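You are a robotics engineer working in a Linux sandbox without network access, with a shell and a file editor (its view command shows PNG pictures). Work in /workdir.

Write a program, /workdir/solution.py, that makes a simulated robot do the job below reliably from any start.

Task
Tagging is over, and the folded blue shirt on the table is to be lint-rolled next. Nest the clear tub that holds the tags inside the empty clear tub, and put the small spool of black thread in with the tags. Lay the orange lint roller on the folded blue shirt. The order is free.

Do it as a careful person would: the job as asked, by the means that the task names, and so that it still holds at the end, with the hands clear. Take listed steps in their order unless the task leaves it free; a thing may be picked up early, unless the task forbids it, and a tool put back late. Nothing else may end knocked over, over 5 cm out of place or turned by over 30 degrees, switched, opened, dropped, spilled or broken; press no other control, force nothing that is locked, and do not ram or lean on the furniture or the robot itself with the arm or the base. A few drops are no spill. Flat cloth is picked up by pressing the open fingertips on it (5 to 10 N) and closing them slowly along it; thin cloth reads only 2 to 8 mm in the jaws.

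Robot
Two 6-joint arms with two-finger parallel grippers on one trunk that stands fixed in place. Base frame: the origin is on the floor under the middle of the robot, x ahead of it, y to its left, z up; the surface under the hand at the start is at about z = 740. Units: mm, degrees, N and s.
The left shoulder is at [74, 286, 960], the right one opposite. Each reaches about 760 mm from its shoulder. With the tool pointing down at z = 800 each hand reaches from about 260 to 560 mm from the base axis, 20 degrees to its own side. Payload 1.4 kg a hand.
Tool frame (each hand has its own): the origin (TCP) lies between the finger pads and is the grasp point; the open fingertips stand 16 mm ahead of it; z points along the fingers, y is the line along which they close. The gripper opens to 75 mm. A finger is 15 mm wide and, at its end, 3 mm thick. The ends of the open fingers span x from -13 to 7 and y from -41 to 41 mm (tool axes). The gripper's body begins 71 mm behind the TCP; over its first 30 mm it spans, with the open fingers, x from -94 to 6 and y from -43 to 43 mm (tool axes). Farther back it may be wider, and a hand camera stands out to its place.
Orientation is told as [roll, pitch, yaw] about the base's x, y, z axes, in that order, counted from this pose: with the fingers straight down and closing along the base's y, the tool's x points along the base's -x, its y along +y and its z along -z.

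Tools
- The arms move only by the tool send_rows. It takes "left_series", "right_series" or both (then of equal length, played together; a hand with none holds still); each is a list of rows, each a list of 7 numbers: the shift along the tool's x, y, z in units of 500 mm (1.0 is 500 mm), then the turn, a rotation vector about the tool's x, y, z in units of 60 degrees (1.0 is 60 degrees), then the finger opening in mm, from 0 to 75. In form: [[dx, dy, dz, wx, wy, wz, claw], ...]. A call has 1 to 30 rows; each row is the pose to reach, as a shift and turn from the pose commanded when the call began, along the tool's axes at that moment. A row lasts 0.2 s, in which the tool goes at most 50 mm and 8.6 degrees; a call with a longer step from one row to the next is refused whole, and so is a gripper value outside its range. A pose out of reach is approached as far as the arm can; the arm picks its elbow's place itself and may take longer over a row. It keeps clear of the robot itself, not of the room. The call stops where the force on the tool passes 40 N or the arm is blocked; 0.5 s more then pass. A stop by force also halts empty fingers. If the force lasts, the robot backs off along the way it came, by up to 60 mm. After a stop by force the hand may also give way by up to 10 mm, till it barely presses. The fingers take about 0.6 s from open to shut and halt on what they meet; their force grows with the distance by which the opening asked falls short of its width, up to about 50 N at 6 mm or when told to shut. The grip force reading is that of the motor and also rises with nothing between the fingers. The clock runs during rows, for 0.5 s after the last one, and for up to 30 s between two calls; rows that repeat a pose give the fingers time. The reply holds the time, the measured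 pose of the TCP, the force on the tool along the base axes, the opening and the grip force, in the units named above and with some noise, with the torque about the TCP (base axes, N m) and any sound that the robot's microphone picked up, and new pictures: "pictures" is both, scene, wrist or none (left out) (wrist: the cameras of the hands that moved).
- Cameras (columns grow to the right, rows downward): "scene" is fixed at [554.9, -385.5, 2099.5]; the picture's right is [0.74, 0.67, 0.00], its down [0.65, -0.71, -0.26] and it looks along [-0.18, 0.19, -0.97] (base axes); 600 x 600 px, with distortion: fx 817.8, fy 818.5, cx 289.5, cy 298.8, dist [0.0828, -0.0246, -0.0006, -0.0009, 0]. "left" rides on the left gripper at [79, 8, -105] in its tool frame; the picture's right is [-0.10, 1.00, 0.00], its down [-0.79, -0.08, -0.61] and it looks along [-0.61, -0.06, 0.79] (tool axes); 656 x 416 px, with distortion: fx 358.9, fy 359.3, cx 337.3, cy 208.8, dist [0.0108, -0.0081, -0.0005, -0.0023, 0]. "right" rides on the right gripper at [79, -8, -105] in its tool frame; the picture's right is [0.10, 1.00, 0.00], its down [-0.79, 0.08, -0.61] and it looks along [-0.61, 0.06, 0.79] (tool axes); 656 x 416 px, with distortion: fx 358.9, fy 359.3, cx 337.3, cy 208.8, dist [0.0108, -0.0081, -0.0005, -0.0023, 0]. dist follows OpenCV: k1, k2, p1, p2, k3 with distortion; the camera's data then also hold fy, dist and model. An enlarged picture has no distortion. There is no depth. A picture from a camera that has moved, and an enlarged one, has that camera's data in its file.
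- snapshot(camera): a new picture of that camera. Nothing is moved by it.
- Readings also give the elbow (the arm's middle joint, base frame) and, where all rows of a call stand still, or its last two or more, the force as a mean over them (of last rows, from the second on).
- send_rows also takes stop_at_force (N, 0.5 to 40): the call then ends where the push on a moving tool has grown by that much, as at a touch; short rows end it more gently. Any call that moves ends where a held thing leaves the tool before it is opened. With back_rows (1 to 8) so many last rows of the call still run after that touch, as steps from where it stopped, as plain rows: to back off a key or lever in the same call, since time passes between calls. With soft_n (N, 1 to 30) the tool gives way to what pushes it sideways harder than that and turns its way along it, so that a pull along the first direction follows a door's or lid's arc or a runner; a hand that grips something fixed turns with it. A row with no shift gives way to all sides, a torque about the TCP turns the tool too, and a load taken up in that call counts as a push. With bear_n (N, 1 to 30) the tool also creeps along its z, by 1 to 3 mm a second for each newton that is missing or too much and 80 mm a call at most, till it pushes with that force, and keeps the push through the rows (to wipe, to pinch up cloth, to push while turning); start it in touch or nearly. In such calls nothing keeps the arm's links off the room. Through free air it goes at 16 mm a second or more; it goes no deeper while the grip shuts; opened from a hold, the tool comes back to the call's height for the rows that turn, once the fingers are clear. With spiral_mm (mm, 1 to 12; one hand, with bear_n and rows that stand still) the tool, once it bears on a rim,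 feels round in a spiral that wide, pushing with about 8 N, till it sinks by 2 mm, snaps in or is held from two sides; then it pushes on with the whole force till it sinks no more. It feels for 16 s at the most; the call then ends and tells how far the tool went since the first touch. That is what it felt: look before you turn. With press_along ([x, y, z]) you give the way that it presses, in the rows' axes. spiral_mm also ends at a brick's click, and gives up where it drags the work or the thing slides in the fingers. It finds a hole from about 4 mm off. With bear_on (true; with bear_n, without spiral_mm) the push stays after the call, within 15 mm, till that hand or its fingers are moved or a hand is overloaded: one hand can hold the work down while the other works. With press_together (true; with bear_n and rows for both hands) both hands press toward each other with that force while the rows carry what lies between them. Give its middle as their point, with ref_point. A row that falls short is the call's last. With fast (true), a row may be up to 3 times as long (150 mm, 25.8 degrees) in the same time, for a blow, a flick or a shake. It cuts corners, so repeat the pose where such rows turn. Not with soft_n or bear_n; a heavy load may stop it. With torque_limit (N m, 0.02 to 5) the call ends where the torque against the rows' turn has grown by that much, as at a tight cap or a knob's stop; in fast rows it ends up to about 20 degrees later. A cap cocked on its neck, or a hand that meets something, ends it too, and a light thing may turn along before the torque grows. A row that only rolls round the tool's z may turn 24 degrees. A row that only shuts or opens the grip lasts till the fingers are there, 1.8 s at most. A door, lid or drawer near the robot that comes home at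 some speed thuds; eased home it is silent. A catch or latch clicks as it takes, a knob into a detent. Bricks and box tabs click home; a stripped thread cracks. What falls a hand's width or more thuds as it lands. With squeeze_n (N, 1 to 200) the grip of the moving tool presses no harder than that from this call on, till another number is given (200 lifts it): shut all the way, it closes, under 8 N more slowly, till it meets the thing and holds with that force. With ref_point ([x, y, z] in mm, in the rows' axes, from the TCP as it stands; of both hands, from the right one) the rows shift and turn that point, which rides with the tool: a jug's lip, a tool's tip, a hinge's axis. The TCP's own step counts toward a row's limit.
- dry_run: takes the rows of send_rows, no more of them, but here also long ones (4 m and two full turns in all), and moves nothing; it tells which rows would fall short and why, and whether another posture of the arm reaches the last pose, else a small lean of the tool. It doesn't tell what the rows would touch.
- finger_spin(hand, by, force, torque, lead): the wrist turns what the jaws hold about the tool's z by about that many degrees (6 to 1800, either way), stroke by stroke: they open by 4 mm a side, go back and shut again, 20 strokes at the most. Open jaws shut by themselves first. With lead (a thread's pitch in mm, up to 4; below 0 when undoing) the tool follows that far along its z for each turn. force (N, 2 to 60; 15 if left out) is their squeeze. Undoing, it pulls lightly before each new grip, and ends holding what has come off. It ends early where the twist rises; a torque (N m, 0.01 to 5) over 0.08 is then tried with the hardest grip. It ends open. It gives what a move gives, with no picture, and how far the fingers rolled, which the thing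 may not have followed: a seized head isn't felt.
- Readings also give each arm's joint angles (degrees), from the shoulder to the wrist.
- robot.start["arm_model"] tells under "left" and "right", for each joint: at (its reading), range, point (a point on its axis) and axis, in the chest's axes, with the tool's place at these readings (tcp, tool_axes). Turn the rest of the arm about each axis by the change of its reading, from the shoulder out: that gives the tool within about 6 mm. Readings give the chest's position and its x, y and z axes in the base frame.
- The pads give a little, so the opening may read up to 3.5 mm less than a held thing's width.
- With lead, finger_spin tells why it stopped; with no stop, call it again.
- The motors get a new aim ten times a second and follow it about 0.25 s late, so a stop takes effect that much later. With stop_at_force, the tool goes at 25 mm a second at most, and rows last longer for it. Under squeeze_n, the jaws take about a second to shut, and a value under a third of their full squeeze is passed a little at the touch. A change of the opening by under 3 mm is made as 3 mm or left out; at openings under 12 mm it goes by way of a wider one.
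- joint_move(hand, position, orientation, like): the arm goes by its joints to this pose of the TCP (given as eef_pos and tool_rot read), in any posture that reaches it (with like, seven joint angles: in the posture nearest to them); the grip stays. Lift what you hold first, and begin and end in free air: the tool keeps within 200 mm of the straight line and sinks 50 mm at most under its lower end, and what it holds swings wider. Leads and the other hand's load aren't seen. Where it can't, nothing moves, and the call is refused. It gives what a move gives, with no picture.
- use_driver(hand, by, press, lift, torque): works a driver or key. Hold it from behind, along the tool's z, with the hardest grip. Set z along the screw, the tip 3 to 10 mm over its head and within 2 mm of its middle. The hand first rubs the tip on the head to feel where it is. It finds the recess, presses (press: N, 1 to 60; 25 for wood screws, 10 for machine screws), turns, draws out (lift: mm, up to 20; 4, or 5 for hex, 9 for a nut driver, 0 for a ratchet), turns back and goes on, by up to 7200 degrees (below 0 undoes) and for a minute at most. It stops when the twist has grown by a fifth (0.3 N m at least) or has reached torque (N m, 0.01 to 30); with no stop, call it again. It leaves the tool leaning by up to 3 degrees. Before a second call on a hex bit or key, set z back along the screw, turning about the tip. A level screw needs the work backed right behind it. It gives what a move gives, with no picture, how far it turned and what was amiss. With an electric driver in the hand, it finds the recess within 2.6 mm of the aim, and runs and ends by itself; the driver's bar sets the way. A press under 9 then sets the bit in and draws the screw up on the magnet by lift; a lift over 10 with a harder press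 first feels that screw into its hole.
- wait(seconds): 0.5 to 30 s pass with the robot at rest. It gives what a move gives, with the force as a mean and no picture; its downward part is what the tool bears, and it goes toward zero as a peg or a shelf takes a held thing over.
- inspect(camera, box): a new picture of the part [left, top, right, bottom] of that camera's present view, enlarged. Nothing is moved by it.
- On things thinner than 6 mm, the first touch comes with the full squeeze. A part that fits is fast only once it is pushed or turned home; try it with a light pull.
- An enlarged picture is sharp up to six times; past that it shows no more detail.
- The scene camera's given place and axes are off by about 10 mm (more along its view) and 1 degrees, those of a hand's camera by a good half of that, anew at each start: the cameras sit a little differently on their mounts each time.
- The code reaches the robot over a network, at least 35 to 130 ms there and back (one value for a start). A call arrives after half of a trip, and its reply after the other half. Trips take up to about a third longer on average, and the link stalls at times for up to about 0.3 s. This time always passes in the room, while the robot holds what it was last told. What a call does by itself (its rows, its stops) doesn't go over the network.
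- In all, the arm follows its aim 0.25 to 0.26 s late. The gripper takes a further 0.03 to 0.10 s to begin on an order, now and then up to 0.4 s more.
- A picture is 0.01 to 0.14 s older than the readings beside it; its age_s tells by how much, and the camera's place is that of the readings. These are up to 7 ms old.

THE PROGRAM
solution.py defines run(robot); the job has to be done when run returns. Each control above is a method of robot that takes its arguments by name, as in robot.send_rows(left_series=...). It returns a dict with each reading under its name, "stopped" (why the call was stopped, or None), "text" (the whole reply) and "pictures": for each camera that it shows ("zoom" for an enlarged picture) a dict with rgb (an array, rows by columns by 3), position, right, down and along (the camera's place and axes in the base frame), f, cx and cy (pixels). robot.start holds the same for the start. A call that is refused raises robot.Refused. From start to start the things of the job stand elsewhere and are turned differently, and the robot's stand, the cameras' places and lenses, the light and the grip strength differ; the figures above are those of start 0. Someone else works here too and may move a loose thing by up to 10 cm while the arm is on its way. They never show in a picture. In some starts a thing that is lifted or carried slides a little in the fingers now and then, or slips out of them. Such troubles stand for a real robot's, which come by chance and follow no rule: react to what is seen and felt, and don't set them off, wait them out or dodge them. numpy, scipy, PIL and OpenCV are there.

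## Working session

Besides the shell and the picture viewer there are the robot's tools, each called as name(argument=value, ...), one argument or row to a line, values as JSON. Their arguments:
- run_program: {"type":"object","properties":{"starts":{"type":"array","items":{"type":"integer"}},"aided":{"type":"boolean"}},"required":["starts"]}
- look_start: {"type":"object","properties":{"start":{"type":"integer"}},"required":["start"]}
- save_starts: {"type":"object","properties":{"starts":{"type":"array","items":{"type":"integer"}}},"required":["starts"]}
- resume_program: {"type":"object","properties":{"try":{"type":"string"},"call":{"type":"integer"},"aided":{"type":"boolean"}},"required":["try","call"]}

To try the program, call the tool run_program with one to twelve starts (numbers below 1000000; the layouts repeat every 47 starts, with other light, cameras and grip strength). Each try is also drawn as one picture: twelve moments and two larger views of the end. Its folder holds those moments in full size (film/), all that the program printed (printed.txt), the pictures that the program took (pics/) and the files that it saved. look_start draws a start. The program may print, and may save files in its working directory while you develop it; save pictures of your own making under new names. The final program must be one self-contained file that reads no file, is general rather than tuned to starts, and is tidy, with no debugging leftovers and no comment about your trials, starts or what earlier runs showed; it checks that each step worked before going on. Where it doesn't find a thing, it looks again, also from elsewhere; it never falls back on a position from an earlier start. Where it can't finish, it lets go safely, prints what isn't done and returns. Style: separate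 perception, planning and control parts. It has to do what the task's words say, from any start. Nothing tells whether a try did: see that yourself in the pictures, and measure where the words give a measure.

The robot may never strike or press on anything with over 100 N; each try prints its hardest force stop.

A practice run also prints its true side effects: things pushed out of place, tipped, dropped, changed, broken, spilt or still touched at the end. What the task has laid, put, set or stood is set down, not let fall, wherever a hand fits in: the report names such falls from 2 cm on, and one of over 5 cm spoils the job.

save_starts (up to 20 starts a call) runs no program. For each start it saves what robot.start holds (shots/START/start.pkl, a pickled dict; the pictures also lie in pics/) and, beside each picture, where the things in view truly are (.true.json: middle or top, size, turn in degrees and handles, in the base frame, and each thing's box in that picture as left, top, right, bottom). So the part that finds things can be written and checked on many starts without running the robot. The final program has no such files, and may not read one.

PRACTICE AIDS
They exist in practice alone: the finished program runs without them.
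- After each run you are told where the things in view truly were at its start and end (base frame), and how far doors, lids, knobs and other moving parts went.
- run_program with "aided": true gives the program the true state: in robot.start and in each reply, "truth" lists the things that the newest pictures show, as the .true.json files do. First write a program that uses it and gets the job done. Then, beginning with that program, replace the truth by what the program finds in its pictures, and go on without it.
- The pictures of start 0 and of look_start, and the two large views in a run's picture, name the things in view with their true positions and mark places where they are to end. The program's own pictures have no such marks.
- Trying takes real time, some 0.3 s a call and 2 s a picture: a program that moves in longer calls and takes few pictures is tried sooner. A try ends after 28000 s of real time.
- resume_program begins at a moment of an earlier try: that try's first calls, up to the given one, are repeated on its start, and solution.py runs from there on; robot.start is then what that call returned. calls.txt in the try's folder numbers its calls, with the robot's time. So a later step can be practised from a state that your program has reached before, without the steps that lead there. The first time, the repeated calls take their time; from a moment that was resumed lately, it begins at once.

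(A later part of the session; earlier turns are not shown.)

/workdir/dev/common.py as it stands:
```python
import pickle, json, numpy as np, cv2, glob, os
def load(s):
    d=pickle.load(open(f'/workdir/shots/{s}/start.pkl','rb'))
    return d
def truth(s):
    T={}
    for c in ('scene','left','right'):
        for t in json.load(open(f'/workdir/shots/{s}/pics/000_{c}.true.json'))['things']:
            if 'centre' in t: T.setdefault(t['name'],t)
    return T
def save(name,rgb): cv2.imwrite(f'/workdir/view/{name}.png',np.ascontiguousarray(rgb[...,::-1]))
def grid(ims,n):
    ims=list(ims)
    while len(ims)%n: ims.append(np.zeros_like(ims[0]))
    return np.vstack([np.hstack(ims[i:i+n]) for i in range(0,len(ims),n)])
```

View /workdir/view/sc0.png

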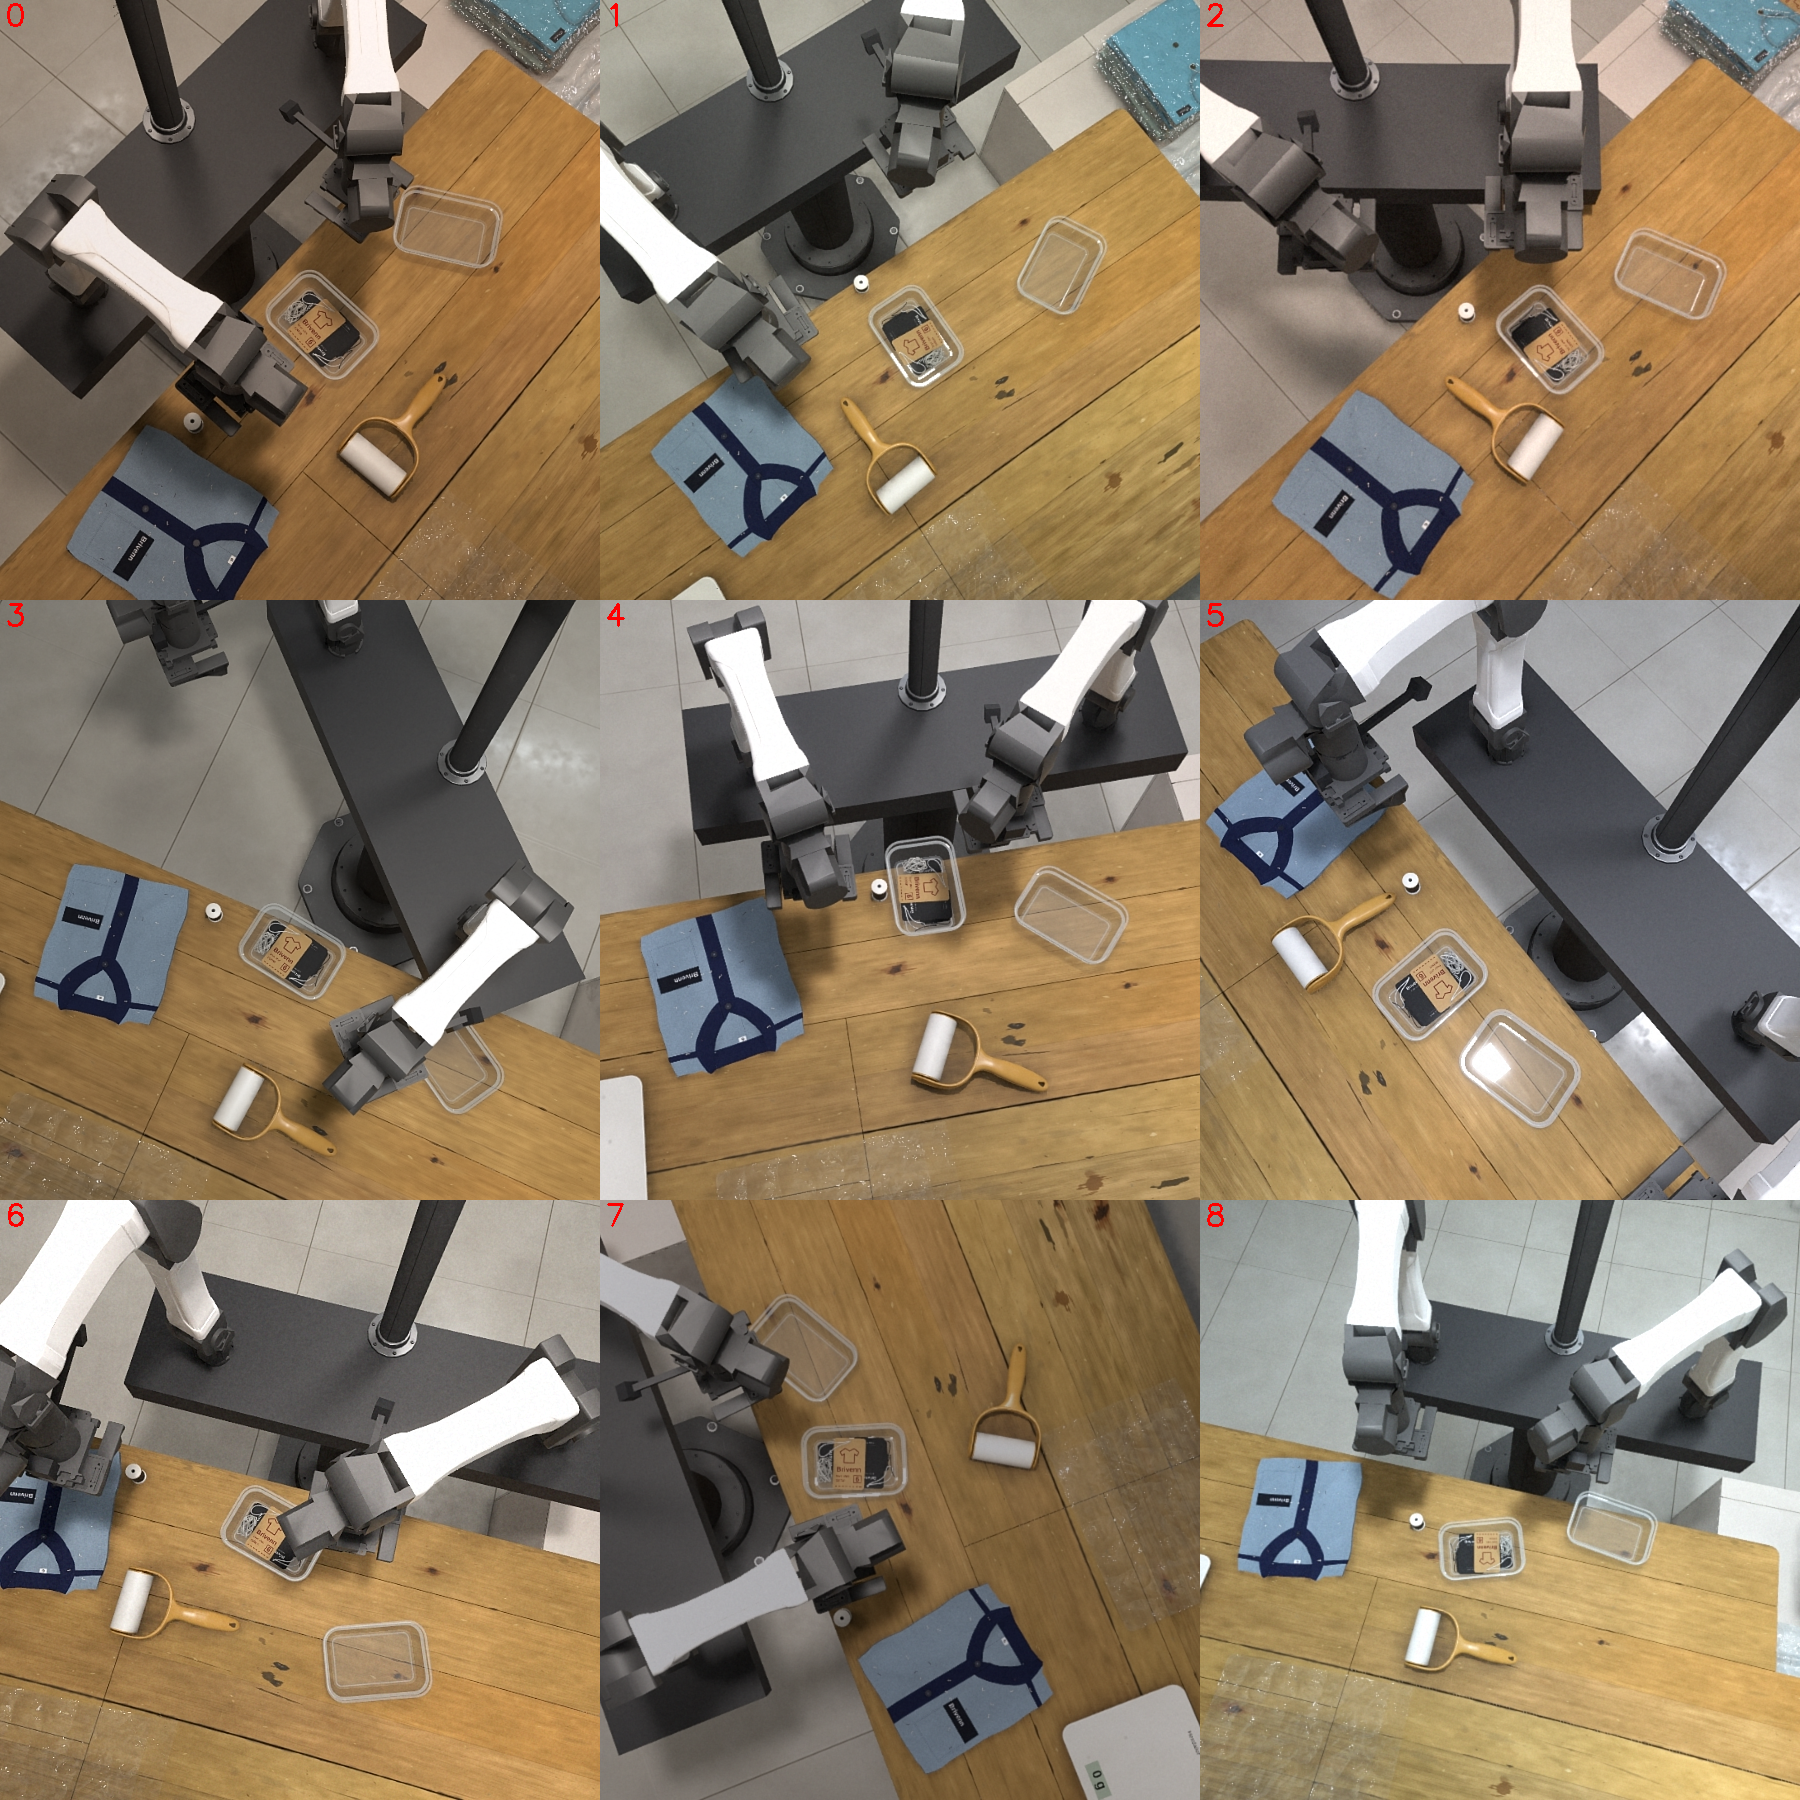

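View /workdir/view/sc1.png

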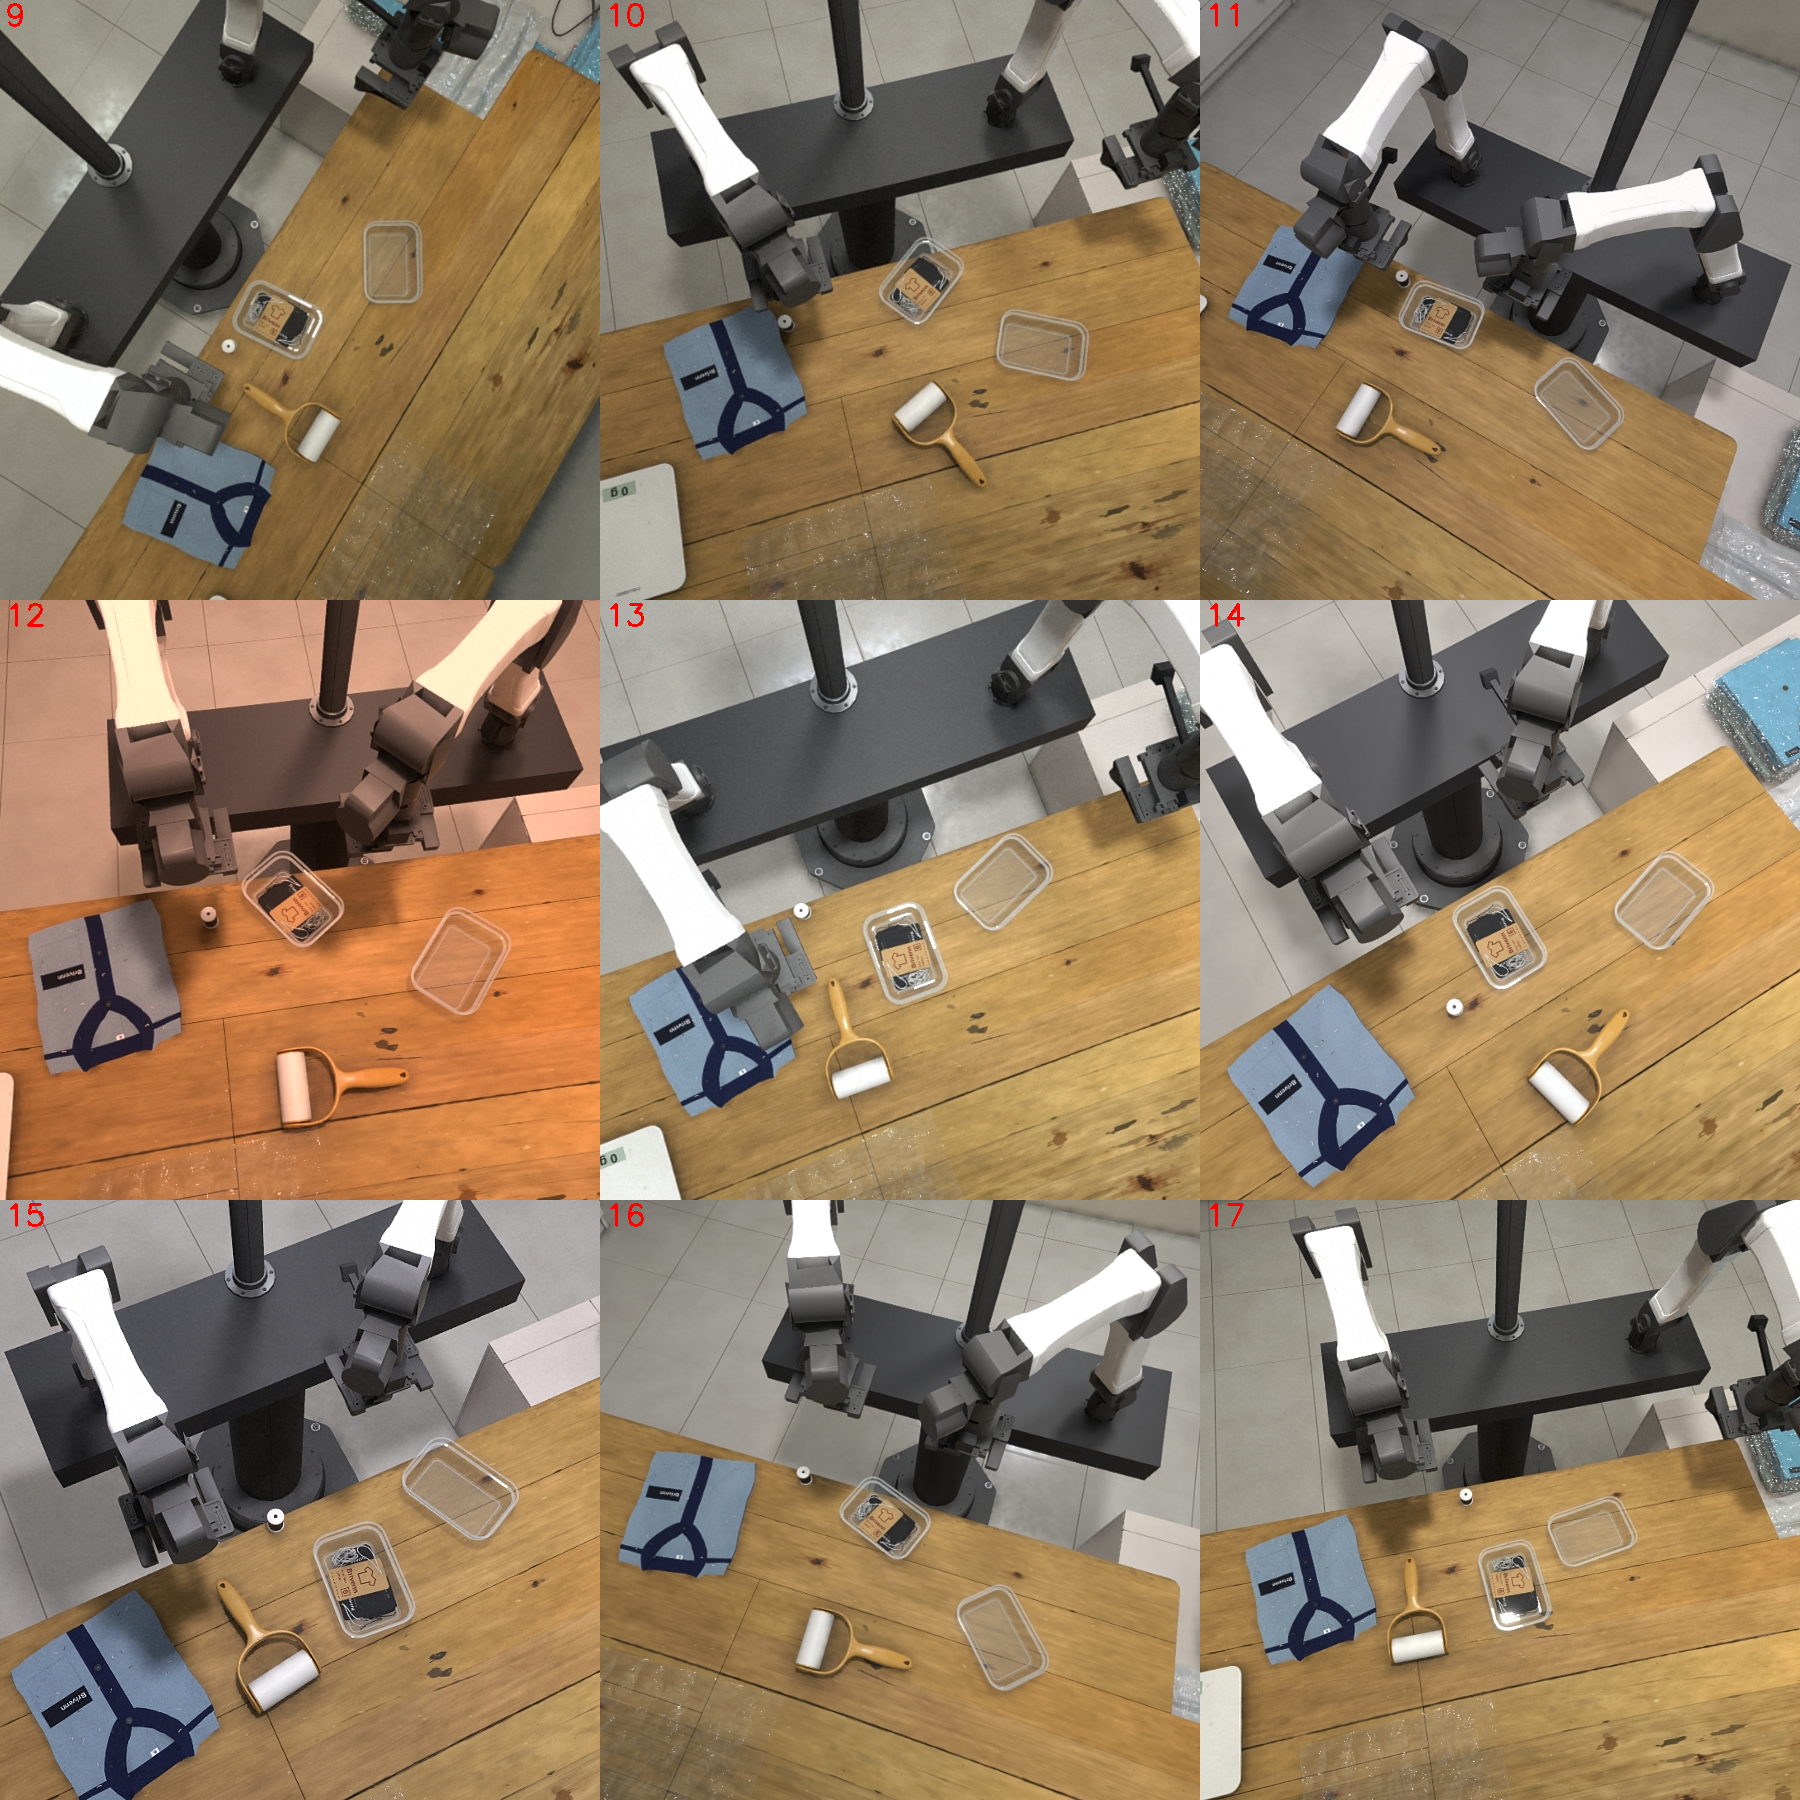

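```bash
cd /workdir; python3 -c "
import sys; sys.path.insert(0,'dev')
from common import *
for s in range(40):
    T=truth(s); d=load(s)
    def f(n):
        t=T.get(n)
        if not t: return '   none          '
        return '%4d %4d %3d y%4s'%(*t['centre'],int(t.get('yaw',0)))
    print(s,'tag',f('tag tub'),'| low',f('lower plastic tub'),'| sp',f('thread spool'),'| ro',f('lint roller'),'| sh',f('folded blue shirt')[:13])
for s in range(0,40,3):
    d=load(s); T=truth(s)
    print(s,d['left_eef_pos'],d['left_tool_rot'],d['right_eef_pos'],d['right_tool_rot'],d['chest position'],d['pictures']['scene']['position'],d['pictures']['scene']['f'],d['pictures']['left']['f'],d['pictures']['right']['f'],d['pictures']['left']['rgb'].shape)
print(set((n,tuple(t['size'])) for s in range(40) for n,t in truth(s).items() if 'size' in t))
print(set(n for s in range(40) for n,t in truth(s).items()))
"
```

```text
0 tag  369  -82 765 y  87 | low  417  193 765 y 118 | sp  317 -341 761 y -66 | ro  576 -113 763 y-179 | sh  403 -481 742
1 tag  500  -40 765 y -90 | low    none           | sp  356  -68 761 y   2 | ro  625 -213 763 y -86 | sh  503 -431 742
2 tag  409  348 765 y -48 | low    none           | sp  359  202 761 y   1 | ro  538  254 763 y -36 | sh  660   51 742
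3 tag  360  197 765 y-143 | low  171  471 765 y-168 | sp  467   74 761 y -31 | ro  487  467 763 y-140 | sh  660   51 742
4 tag  301  -57 765 y  89 | low  397  180 765 y -43 | sp  288 -136 761 y -38 | ro  619  -17 763 y 152 | sh  403 -431 742
5 tag  406  -64 765 y  94 | low  374  131 765 y-164 | sp  325 -233 761 y -99 | ro  467 -240 763 y -90 | sh  403 -481 742
6 tag  341 -116 765 y 165 | low    none           | sp  295 -395 761 y-170 | ro  516 -244 763 y-179 | sh  403 -531 742
7 tag  426 -126 765 y  72 | low  412   87 765 y-151 | sp  311 -366 761 y  32 | ro  716 -126 763 y 149 | sh  453 -531 742
8 tag  450  -76 765 y  18 | low  343  184 765 y 172 | sp  419 -227 761 y  20 | ro  648  -65 763 y 180 | sh  453 -481 742
9 tag  398  -80 765 y  96 | low    none           | sp  339 -184 761 y-113 | ro  517 -240 763 y -90 | sh  453 -481 742
10 tag  359   45 765 y-142 | low    none           | sp  374 -255 761 y 140 | ro  690    8 763 y 115 | sh  453 -381 742
11 tag  367 -186 765 y-173 | low    none           | sp  330 -318 761 y  43 | ro  627 -148 763 y-177 | sh  453 -531 742
12 tag  309 -130 765 y -55 | low    none           | sp  318 -285 761 y  -6 | ro  634  -90 763 y 178 | sh  403 -481 742
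13 tag  450  -40 765 y -90 | low  387  183 765 y-156 | sp  307 -199 761 y  19 | ro  554 -193 763 y -92 | sh  453 -431 742
14 tag  452 -128 765 y -90 | low  552  172 765 y-164 | sp  519 -264 761 y 108 | ro  715  -98 763 y-165 | sh  503 -531 742
15 tag  509  -56 765 y  84 | low  437  162 765 y -65 | sp  352 -137 761 y -81 | ro  510 -249 763 y -83 | sh  503 -481 742
16 tag  407  -70 765 y 159 | low  569  214 765 y 131 | sp  360 -272 761 y-141 | ro  675  -39 763 y-176 | sh  503 -481 742
17 tag  545 -105 765 y  94 | low  465   86 765 y-172 | sp  326 -168 761 y -26 | ro  541 -318 763 y -91 | sh  453 -531 742
18 tag  438  -91 765 y  87 | low  352  202 765 y -16 | sp  334 -340 761 y -95 | ro  675  -83 763 y 169 | sh  453 -481 742
19 tag  411 -168 765 y 179 | low  405   65 765 y  -6 | sp  314 -208 761 y  11 | ro  629 -147 763 y 176 | sh  453 -531 742
20 tag  427  -12 765 y  81 | low  493  242 765 y  79 | sp  335 -120 761 y-167 | ro  528 -194 763 y-106 | sh  453 -431 742
21 tag  382  -21 765 y  24 | low  434  205 765 y-114 | sp  329 -218 761 y-158 | ro  639  -47 763 y 165 | sh  453 -481 742
22 tag  485   -1 765 y-137 | low  372  229 765 y-164 | sp  289 -128 761 y -17 | ro  467 -190 763 y -90 | sh  403 -431 742
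23 tag  538  -72 765 y  84 | low  434  135 765 y 122 | sp  358 -198 761 y 177 | ro  583 -253 763 y-101 | sh  503 -481 742
24 tag  429 -134 765 y-101 | low  332  144 765 y 164 | sp  317 -292 761 y -89 | ro  511 -303 763 y -91 | sh  403 -531 742
25 tag  443  -69 765 y 100 | low  419  133 765 y 136 | sp  358 -344 761 y 177 | ro  517 -240 763 y -90 | sh  453 -481 742
26 tag  450  -90 765 y -90 | low  411  234 765 y  -2 | sp  317 -115 761 y  52 | ro  710  -52 763 y 148 | sh  453 -481 742
27 tag  459 -127 765 y  90 | low  348   49 765 y  77 | sp  273 -304 761 y   5 | ro  467 -290 763 y -90 | sh  403 -531 742
28 tag  450 -101 765 y -91 | low    none           | sp  364 -271 761 y-109 | ro  567 -240 763 y -90 | sh  503 -481 742
29 tag  505  -27 765 y -97 | low  390  260 765 y -85 | sp  268 -207 761 y -23 | ro  467 -190 763 y -90 | sh  403 -431 742
30 tag  493  -71 765 y  97 | low  302  140 765 y 173 | sp  288 -325 761 y -90 | ro  467 -240 763 y -90 | sh  403 -481 742
31 tag  371  298 765 y 128 | low  310  493 765 y 154 | sp  414  162 761 y -63 | ro  570  231 763 y -45 | sh  696   16 742
32 tag  500 -140 765 y -90 | low    none           | sp  444 -387 761 y -51 | ro  567 -290 763 y -90 | sh  503 -531 742
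33 tag  448 -116 765 y 120 | low  451  167 765 y -72 | sp  324 -295 761 y -74 | ro  492 -310 763 y -97 | sh  453 -531 742
34 tag  475 -102 765 y -77 | low    none           | sp  330 -153 761 y 179 | ro  496 -260 763 y -91 | sh  453 -481 742
35 tag  405  -53 765 y  70 | low  418  170 765 y -51 | sp  257 -119 761 y -68 | ro  467 -240 763 y -90 | sh  403 -481 742
36 tag  474  -73 765 y -73 | low    none           | sp  377 -292 761 y  13 | ro  530 -259 763 y -86 | sh  453 -481 742
37 tag  326  -11 765 y  83 | low  316  193 765 y  16 | sp  310 -219 761 y-159 | ro  615  -18 763 y 129 | sh  403 -431 742
38 tag  466 -179 765 y -86 | low    none           | sp  321 -188 761 y -37 | ro  704 -174 763 y  97 | sh  453 -531 742
39 tag  400  -90 765 y -90 | low  339  197 765 y  84 | sp  298 -222 761 y   9 | ro  589  -30 763 y-173 | sh  403 -481 742
0 [271.0, 36.8, 983.4] [-0.2, -0.4, -0.2] [320.4, -267.8, 982.5] [0.4, -0.3, -0.1] [-0.1, 0.0, 960.0] [ 554.9 -385.5 2099.5] 817.8 358.9 358.9 (416, 656, 3)
3 [269.6, 414.7, 981.9] [0.1, -0.1, 0.2] [306.6, -300.6, 982.4] [-0.5, -0.3, 0.5] [0.0, 0.1, 960.0] [ 450.5  402.  2214.7] 796.6 358.9 358.9 (416, 656, 3)
6 [275.6, -25.2, 986.7] [-2.3, -1.2, -0.3] [303.3, -389.6, 1006.1] [0.2, 0.4, 0.4] [0.1, 0.0, 960.1] [ 483.8  -61.6 1777.4] 555.3 358.9 358.9 (416, 656, 3)
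9 [302.3, 387.7, 980.8] [0.4, 0.8, 0.0] [294.5, -262.3, 1023.4] [0.4, -0.2, 0.0] [-0.1, -0.1, 960.0] [ 428.6 -101.1 1843.1] 487.1 358.9 358.9 (416, 656, 3)
12 [272.2, -0.9, 984.2] [-0.6, 0.0, -0.2] [276.4, -280.8, 981.8] [0.4, -0.1, 0.0] [0.1, -0.1, 959.9] [ 700.2 -195.8 1708.6] 543.0 358.9 358.9 (416, 656, 3)
15 [268.7, 52.4, 982.5] [0.0, -0.4, -0.3] [346.3, -291.3, 982.3] [0.4, -0.2, 0.1] [-0.2, -0.0, 960.0] [ 807.  -329.5 2041.2] 817.8 358.9 358.9 (416, 656, 3)
18 [303.3, 392.7, 984.0] [0.6, 0.1, 0.2] [314.5, -296.0, 982.5] [0.4, -0.5, 0.2] [0.0, 0.0, 959.9] [ 146.  -101.8 2163. ] 636.9 358.9 358.9 (416, 656, 3)
21 [293.4, 415.4, 983.6] [0.6, -0.2, 0.5] [354.1, -233.1, 982.4] [0.5, -0.2, 0.0] [-0.0, 0.1, 959.9] [ 134.9 -163.9 1808.9] 447.6 358.9 358.9 (416, 656, 3)
24 [271.1, -11.9, 984.0] [-0.4, 0.2, -0.2] [269.8, -287.9, 982.1] [0.4, -0.3, -0.1] [0.1, -0.1, 959.9] [ 541.1   49.  1806.9] 773.3 358.9 358.9 (416, 656, 3)
27 [305.8, 300.3, 981.6] [0.4, -0.1, -0.5] [306.5, -332.3, 982.1] [0.4, 0.1, 0.5] [-0.1, 0.1, 959.9] [ 596.5   76.1 1766. ] 554.2 358.9 358.9 (416, 656, 3)
30 [272.9, 24.8, 983.2] [-0.1, -0.6, -0.2] [305.4, -290.5, 982.4] [0.5, -0.2, -0.1] [0.1, 0.0, 960.1] [ 467.4  -11.9 2155.2] 817.8 358.9 358.9 (416, 656, 3)
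33 [271.9, -8.1, 984.1] [-0.6, 0.1, -0.3] [278.8, -334.8, 982.0] [0.3, -0.3, 0.5] [0.1, 0.0, 960.0] [ 682.4 -239.9 1750.9] 523.3 358.9 358.9 (416, 656, 3)
36 [306.2, 380.7, 980.5] [0.4, 0.5, 0.2] [299.0, -257.2, 982.3] [0.5, -0.3, -0.1] [0.1, 0.1, 960.0] [ 565.2  258.5 1769.4] 709.3 358.9 358.9 (416, 656, 3)
39 [272.3, 30.3, 1007.6] [-0.2, -0.6, -0.2] [301.3, -252.6, 1011.5] [-0.1, 0.7, -0.1] [-0.0, 0.0, 960.0] [ 765.2   87.1 2101.1] 817.8 358.9 358.9 (416, 656, 3)
{('lower plastic tub', (125.0, 179.0, 51.0)), ('lint roller', (118.0, 216.0, 47.0)), ('thread spool', (28.0, 28.0, 43.0)), ('strung black hang tag', (55.0, 90.0, 1.0)), ('shirt button', (11.0, 11.0, 3.0)), ('strung brown hang tag', (55.0, 90.0, 1.0)), ('tag tub', (125.0, 179.0, 51.0)), ('bare black tag card', (55.0, 90.0, 1.0))}
{'folded blue shirt', 'length of tag string', 'shirt button', 'lint roller', 'strung black hang tag', 'thread spool', 'strung brown hang tag', 'hank of tag string', 'bare black tag card', 'lower plastic tub', 'sticky roll', 'tag string', 'tag tub'}
```

```bash
cd /workdir; cat > solution.py <<'E'
import numpy as np, os, pickle
from scipy.spatial.transform import Rotation as Rot
R0=np.diag([-1.,1.,-1.])
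def pose(r,h):
    return np.array(r[h+'_eef_pos'],float), Rot.from_euler('xyz',r[h+'_tool_rot'],degrees=True).as_matrix()@R0
def run(robot):
    print(os.getcwd(), os.path.exists('/workdir/dev/common.py'))
    print([a for a in dir(robot) if not a.startswith('_')])
    st=robot.start
    print(list(st.keys()))
    log=[]
    r=robot.joint_move(hand='right',position=[170,-540,1000],orientation=[0,0,-65]); print(r['text'])
    r=robot.joint_move(hand='left',position=[170,540,1000],orientation=[0,0,65]); print(r['text'])
    r=robot.snapshot(camera='scene'); print(r['text']); log.append(r)
    for box in ([260,265,385,390],[388,165,510,287],[325,370,460,505],[164,394,224,454]):
        r=robot.inspect(camera='scene',box=box); log.append(r)
        print(r['text']); print({k:(v.shape if k=='rgb' else v) for k,v in r['pictures']['zoom'].items()})
    r=robot.joint_move(hand='left',position=[400,193,900],orientation=[0,0,28]); print(r['text'])
    r=robot.snapshot(camera='left'); log.append(r)
    r=robot.inspect(camera='left',box=[0,0,656,416]); log.append(r); print({k:(v.shape if k=='rgb' else v) for k,v in r['pictures']['zoom'].items()})
    print(robot.dry_run(left_series=[[0,0,0.1,0,0,0,75],[-0.8,0,0.1,0,0,0,75]]))
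    r=robot.send_rows(left_series=[[0,0,0.05,0,0,0,40],[0,0,0.1,0,0,0,0],[0,0,0.1,0,0,0,0],[0,0,0.1,0,0,0,0]],pictures='wrist'); print(r['text']); log.append(r)
    r=robot.joint_move(hand='right',position=[500,-130,880],orientation=[0,-15,20]); print(r['text'])
    r=robot.snapshot(camera='right'); log.append(r)
    pickle.dump(log,open('log.pkl','wb'))
E
```

```text
(no output)
```

run_program(
  starts=[0],
  aided=true,
)

```text
start 0: the program ran to its end; ended at 9 s after 14 calls; force stops 0; side effects: none; picture: runs/003_start0/film.png
truly, at the start (base frame, mm): tag tub middle [369.0, -82.0, 765.0], turned 87.0 degrees; lower plastic tub top [417.0, 193.0, 742.0], turned 118.0 degrees; thread spool middle [317.0, -341.0, 761.0], turned -66.0 degrees; tag tub top [369.0, -82.0, 742.0], turned 87.0 degrees; lint roller middle [576.0, -113.0, 763.0], turned -179.0 degrees; folded blue shirt middle [403.0, -481.0, 742.0], its own corners [[510.0, -437.0, 741.0], [518.0, -489.0, 741.0], [484.0, -393.0, 742.0], [508.0, -538.0, 743.0]], 30% lying open; tag string middle [333.0, -49.0, 748.0]; hank of tag string middle [314.0, -88.0, 753.0]; bare black tag card middle [353.0, -70.0, 746.0], turned 86.0 degrees; bare black tag card middle [351.0, -70.0, 745.0], turned 90.0 degrees; strung brown hang tag middle [358.0, -82.0, 747.0], turned -8.0 degrees; bare black tag card middle [381.0, -71.0, 743.0], turned 88.0 degrees; strung black hang tag middle [392.0, -83.0, 747.0], turned 173.0 degrees; tag string middle [412.0, -113.0, 746.0]; lower plastic tub middle [417.0, 193.0, 765.0], turned 118.0 degrees; length of tag string middle [430.0, -79.0, 744.0]
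truly, at the end (base frame, mm): tag tub middle [369.0, -82.0, 765.0], turned 87.0 degrees; lower plastic tub top [417.0, 193.0, 742.0], turned 118.0 degrees; thread spool middle [317.0, -341.0, 761.0], turned -66.0 degrees; lint roller middle [576.0, -113.0, 763.0], turned -179.0 degrees; folded blue shirt middle [403.0, -481.0, 742.0], its own corners [[510.0, -437.0, 741.0], [518.0, -489.0, 741.0], [484.0, -393.0, 742.0], [508.0, -538.0, 743.0]], 30% lying open; lower plastic tub middle [417.0, 193.0, 765.0], turned 118.0 degrees; sticky roll middle [578.0, -199.0, 763.0], turned to -5.9 degrees (shut 0.0, open 360.0); length of tag string middle [430.0, -79.0, 744.0]; strung black hang tag middle [392.0, -83.0, 747.0], turned 173.0 degrees; strung brown hang tag middle [358.0, -82.0, 747.0], turned -8.0 degrees; shirt button middle [447.0, -474.0, 746.0], turned -81.0 degrees; shirt button middle [350.0, -489.0, 744.0], turned -81.0 degrees; flat poly bag middle [829.0, -333.0, 742.0], its own corners [[706.0, -519.0, 744.0], [965.0, -510.0, 747.0], [953.0, -137.0, 740.0], [693.0, -146.0, 740.0]], 100% lying open
truly, parts that move: sticky roll turns from 0 (shut) to 360 (open) degrees: -5.9 at the start, -5.9 to -5.9 on the way, -5.9 at the end
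p_z': [743.0, 744.0]}, {'name': 'bare black tag card', 'centre': [353.0, -70.0, 746.0], 'size': [55.0, 90.0, 1.0], 'yaw': 86.0, 'tilt': 0, 'foot_top_z': [746.0, 746.0]}, {'name': 'bare black tag card', 'centre': [351.0, -70.0, 745.0], 'size': [55.0, 90.0, 1.0], 'yaw': 90.0, 'tilt': 0, 'foot_top_z': [744.0, 745.0]}, {'name': 'length of tag string', 'centre': [430.0, -79.0, 744.0], 'corners': [[435.0, -113.0, 743.0], [433.0, -50.0, 743.0], [429.0, -48.0, 743.0], [435.0, -113.0, 743.0]], 'top_z': 745.0}, {'name': 'strung black hang tag', 'centre': [392.0, -83.0, 747.0], 'size': [55.0, 90.0, 1.0], 'yaw': 173.0, 'tilt': 0, 'foot_top_z': [746.0, 747.0]}, {'name': 'strung brown hang tag', 'centre': [358.0, -82.0, 747.0], 'size': [55.0, 90.0, 1.0], 'yaw': -8.0, 'tilt': 1, 'foot_top_z': [746.0, 748.0]}, {'name': 'hank of tag string', 'centre': [314.0, -88.0, 753.0], 'corners': [[323.0, -109.0, 755.0], [322.0, -66.0, 750.0], [308.0, -66.0, 750.0], [302.0, -109.0, 750.0]], 'top_z': 763.0}], 'pictures': {}}
time: 7.1
left_eef_pos: [401.9, 191.7, 855.0]
left_tool_rot: [-0.6, -0.6, 27.8]
left_ft_force: [0.2, -0.3, 1.6]
left_mean force: [0.43, 0.14, 1.6]
left_ft_torque: [-0.04, 0.04, -0.02]
left_finger_gap: 0.0
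left_grip_force: 38.2
left_joint angles: [13.0, 30.2, 0.0, 95.1, 53.9, 89.9, 40.8]
left_elbow: [209.0, 266.0, 1187.9]
right_eef_pos: [169.7, -541.0, 999.1]
right_tool_rot: [-0.4, -0.2, -65.0]
right_ft_force: [0.2, 0.6, -1.2]
right_mean force: [0.21, 0.82, -1.01]
right_ft_torque: [-0.05, 0.01, -0.01]
right_finger_gap: 75.0
right_grip_force: 0.1
right_joint angles: [-65.2, 7.9, 0.0, 91.8, 80.1, 90.4, -0.2]
right_elbow: [83.8, -351.2, 1221.0]
left joints allow a turn about the tool's z of: [170.0, -70.0]
chest position: [-0.1, 0.0, 960.0]
chest axes: [[1.0, 0.0, 0.0], [0.0, 1.0, 0.0], [0.0, 0.0, 1.0]]
time: 8.9
left_eef_pos: [401.8, 192.0, 854.9]
left_tool_rot: [-0.6, -0.6, 27.9]
left_ft_force: [1.2, 0.3, 1.7]
left_ft_torque: [0.0, 0.05, -0.01]
left_finger_gap: 0.0
left_grip_force: 38.2
left_joint angles: [12.9, 30.2, 0.0, 95.1, 53.9, 89.9, 40.8]
left_elbow: [209.0, 266.0, 1187.9]
right_eef_pos: [498.2, -126.8, 883.4]
right_tool_rot: [0.5, -15.6, 20.0]
right_ft_force: [-4.6, -1.3, 1.4]
right_ft_torque: [0.02, 0.04, -0.01]
right_finger_gap: 75.0
right_grip_force: 0.1
right_joint angles: [21.4, 42.4, 0.0, 67.7, 54.3, 89.9, 1.3]
right_elbow: [244.8, -228.0, 1155.1]
chest position: [-0.1, 0.1, 960.0]
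chest axes: [[1.0, 0.0002, 0.0], [-0.0002, 1.0, 0.0], [0.0, 0.0, 1.0]]
```

```bash
cd /workdir; ls -R runs/003_start0 | head -50; cut -c1-260 runs/003_start0/printed.txt | grep -v -E "^(left_|right_|chest)" | head -50; cat runs/003_start0/calls.txt | cut -c1-200
```

```text
runs/003_start0:
calls.txt
film
film.png
log.pkl
pics
printed.txt
solution.py

runs/003_start0/film:
00_0s.png
01_0s.png
02_4s.png
03_4s.png
04_4s.png
05_4s.png
06_9s.png
07_9s.png
08_9s.png
09_9s.png
10_9s.png
11_9s.png

runs/003_start0/pics:
000_left.json
000_left.png
000_right.json
000_right.png
000_scene.json
000_scene.png
003_scene.json
003_scene.png
004_zoom.json
004_zoom.png
005_zoom.json
005_zoom.png
006_zoom.json
006_zoom.png
007_zoom.json
007_zoom.png
009_left.json
009_left.png
010_zoom.json
010_zoom.png
012_left.json
012_left.png
015_right.json
015_right.png
/workdir/runs/003_start0 True
['Refused', 'start']
['stopped', 'text', 'time', 'left_eef_pos', 'left_tool_rot', 'left_ft_force', 'left_ft_torque', 'left_finger_gap', 'left_grip_force', 'left_joint angles', 'left_elbow', 'right_eef_pos', 'right_tool_rot', 'right_ft_force', 'right_ft_torque', 'right_finger_gap',
time: 1.6
time: 3.6
taken
4.80 times; it has an f, cx and cy of its own
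{'position': array([ 554.9, -385.5, 2099.5]), 'right': array([0.7379, 0.6749, 0.    ]), 'down': array([ 0.6517, -0.7126, -0.2598]), 'along': array([-0.1753,  0.1917, -0.9657]), 'f': 3928.7, 'cx': 141.5, 'cy': 162.3, 'age_s': 0.045, 'rgb': (600, 600, 3)}
4.94 times; it has an f, cx and cy of its own
{'position': array([ 554.9, -385.5, 2099.5]), 'right': array([0.7379, 0.6749, 0.    ]), 'down': array([ 0.6517, -0.7126, -0.2598]), 'along': array([-0.1753,  0.1917, -0.9657]), 'f': 4037.9, 'cx': -484.2, 'cy': 657.6, 'age_s': 0.048, 'rgb': (600, 600, 3)}
4.46 times; it has an f, cx and cy of its own
{'position': array([ 554.9, -385.5, 2099.5]), 'right': array([0.7379, 0.6749, 0.    ]), 'down': array([ 0.6517, -0.7126, -0.2598]), 'along': array([-0.1753,  0.1917, -0.9657]), 'f': 3647.5, 'cx': -158.0, 'cy': -315.5, 'age_s': 0.051, 'rgb': (600, 600, 3)}
10.04 times; it has an f, cx and cy of its own
{'position': array([ 554.9, -385.5, 2099.5]), 'right': array([0.7379, 0.6749, 0.    ]), 'down': array([ 0.6517, -0.7126, -0.2598]), 'along': array([-0.1753,  0.1917, -0.9657]), 'f': 8209.2, 'cx': 1255.3, 'cy': -951.7, 'age_s': 0.054, 'rgb': (600, 600, 3)}
time: 5.6
{'position': array([ 325.3,  162.5, 1007.6]), 'right': array([-0.3785,  0.9255, -0.0167]), 'down': array([0.723 , 0.3069, 0.6189]), 'along': array([ 0.578 ,  0.2222, -0.7853]), 'f': 359.4, 'cx': 335.0, 'cy': 209.4, 'age_s': 0.023, 'rgb': (418, 656, 3)}
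{'stopped': None, 'text': 'left hand would fall short: row 2 (row 2: joint 4 at its end (1 is at the shoulder); short by 240.0 mm and 0.0 degrees; no clear posture reaches the last pose from here)', 'left hand would fall short': 'row 2 (row 2: joint 4 at its e
time: 7.1
left joints allow a turn about the tool's z of: [170.0, -70.0]
time: 8.9
1 1.6 s joint_move
2 3.6 s joint_move
3 3.6 s snapshot
4 3.7 s inspect
5 3.8 s inspect
6 3.9 s inspect
7 3.9 s inspect
8 5.6 s joint_move
9 5.6 s snapshot
10 5.7 s inspect
11 5.8 s dry_run
12 7.1 s send_rows
13 8.9 s joint_move
14 8.9 s snapshot
```

```bash
cd /workdir; python3 -c "
import sys; sys.path.insert(0,'dev')
from common import *
P='runs/003_start0/pics/'
ims=[cv2.imread(P+f'{i:03d}_zoom.png')[...,::-1] for i in (4,5,6,7)]
save('a',grid(ims,2))
ims=[cv2.imread(P+n)[:416,:,::-1] for n in ('009_left.png','012_left.png','015_right.png')]
ims.append(cv2.resize(cv2.imread(P+'003_scene.png')[...,::-1],(656,416)))
save('b',grid(ims,2))
"
```

```text
(no output)
```

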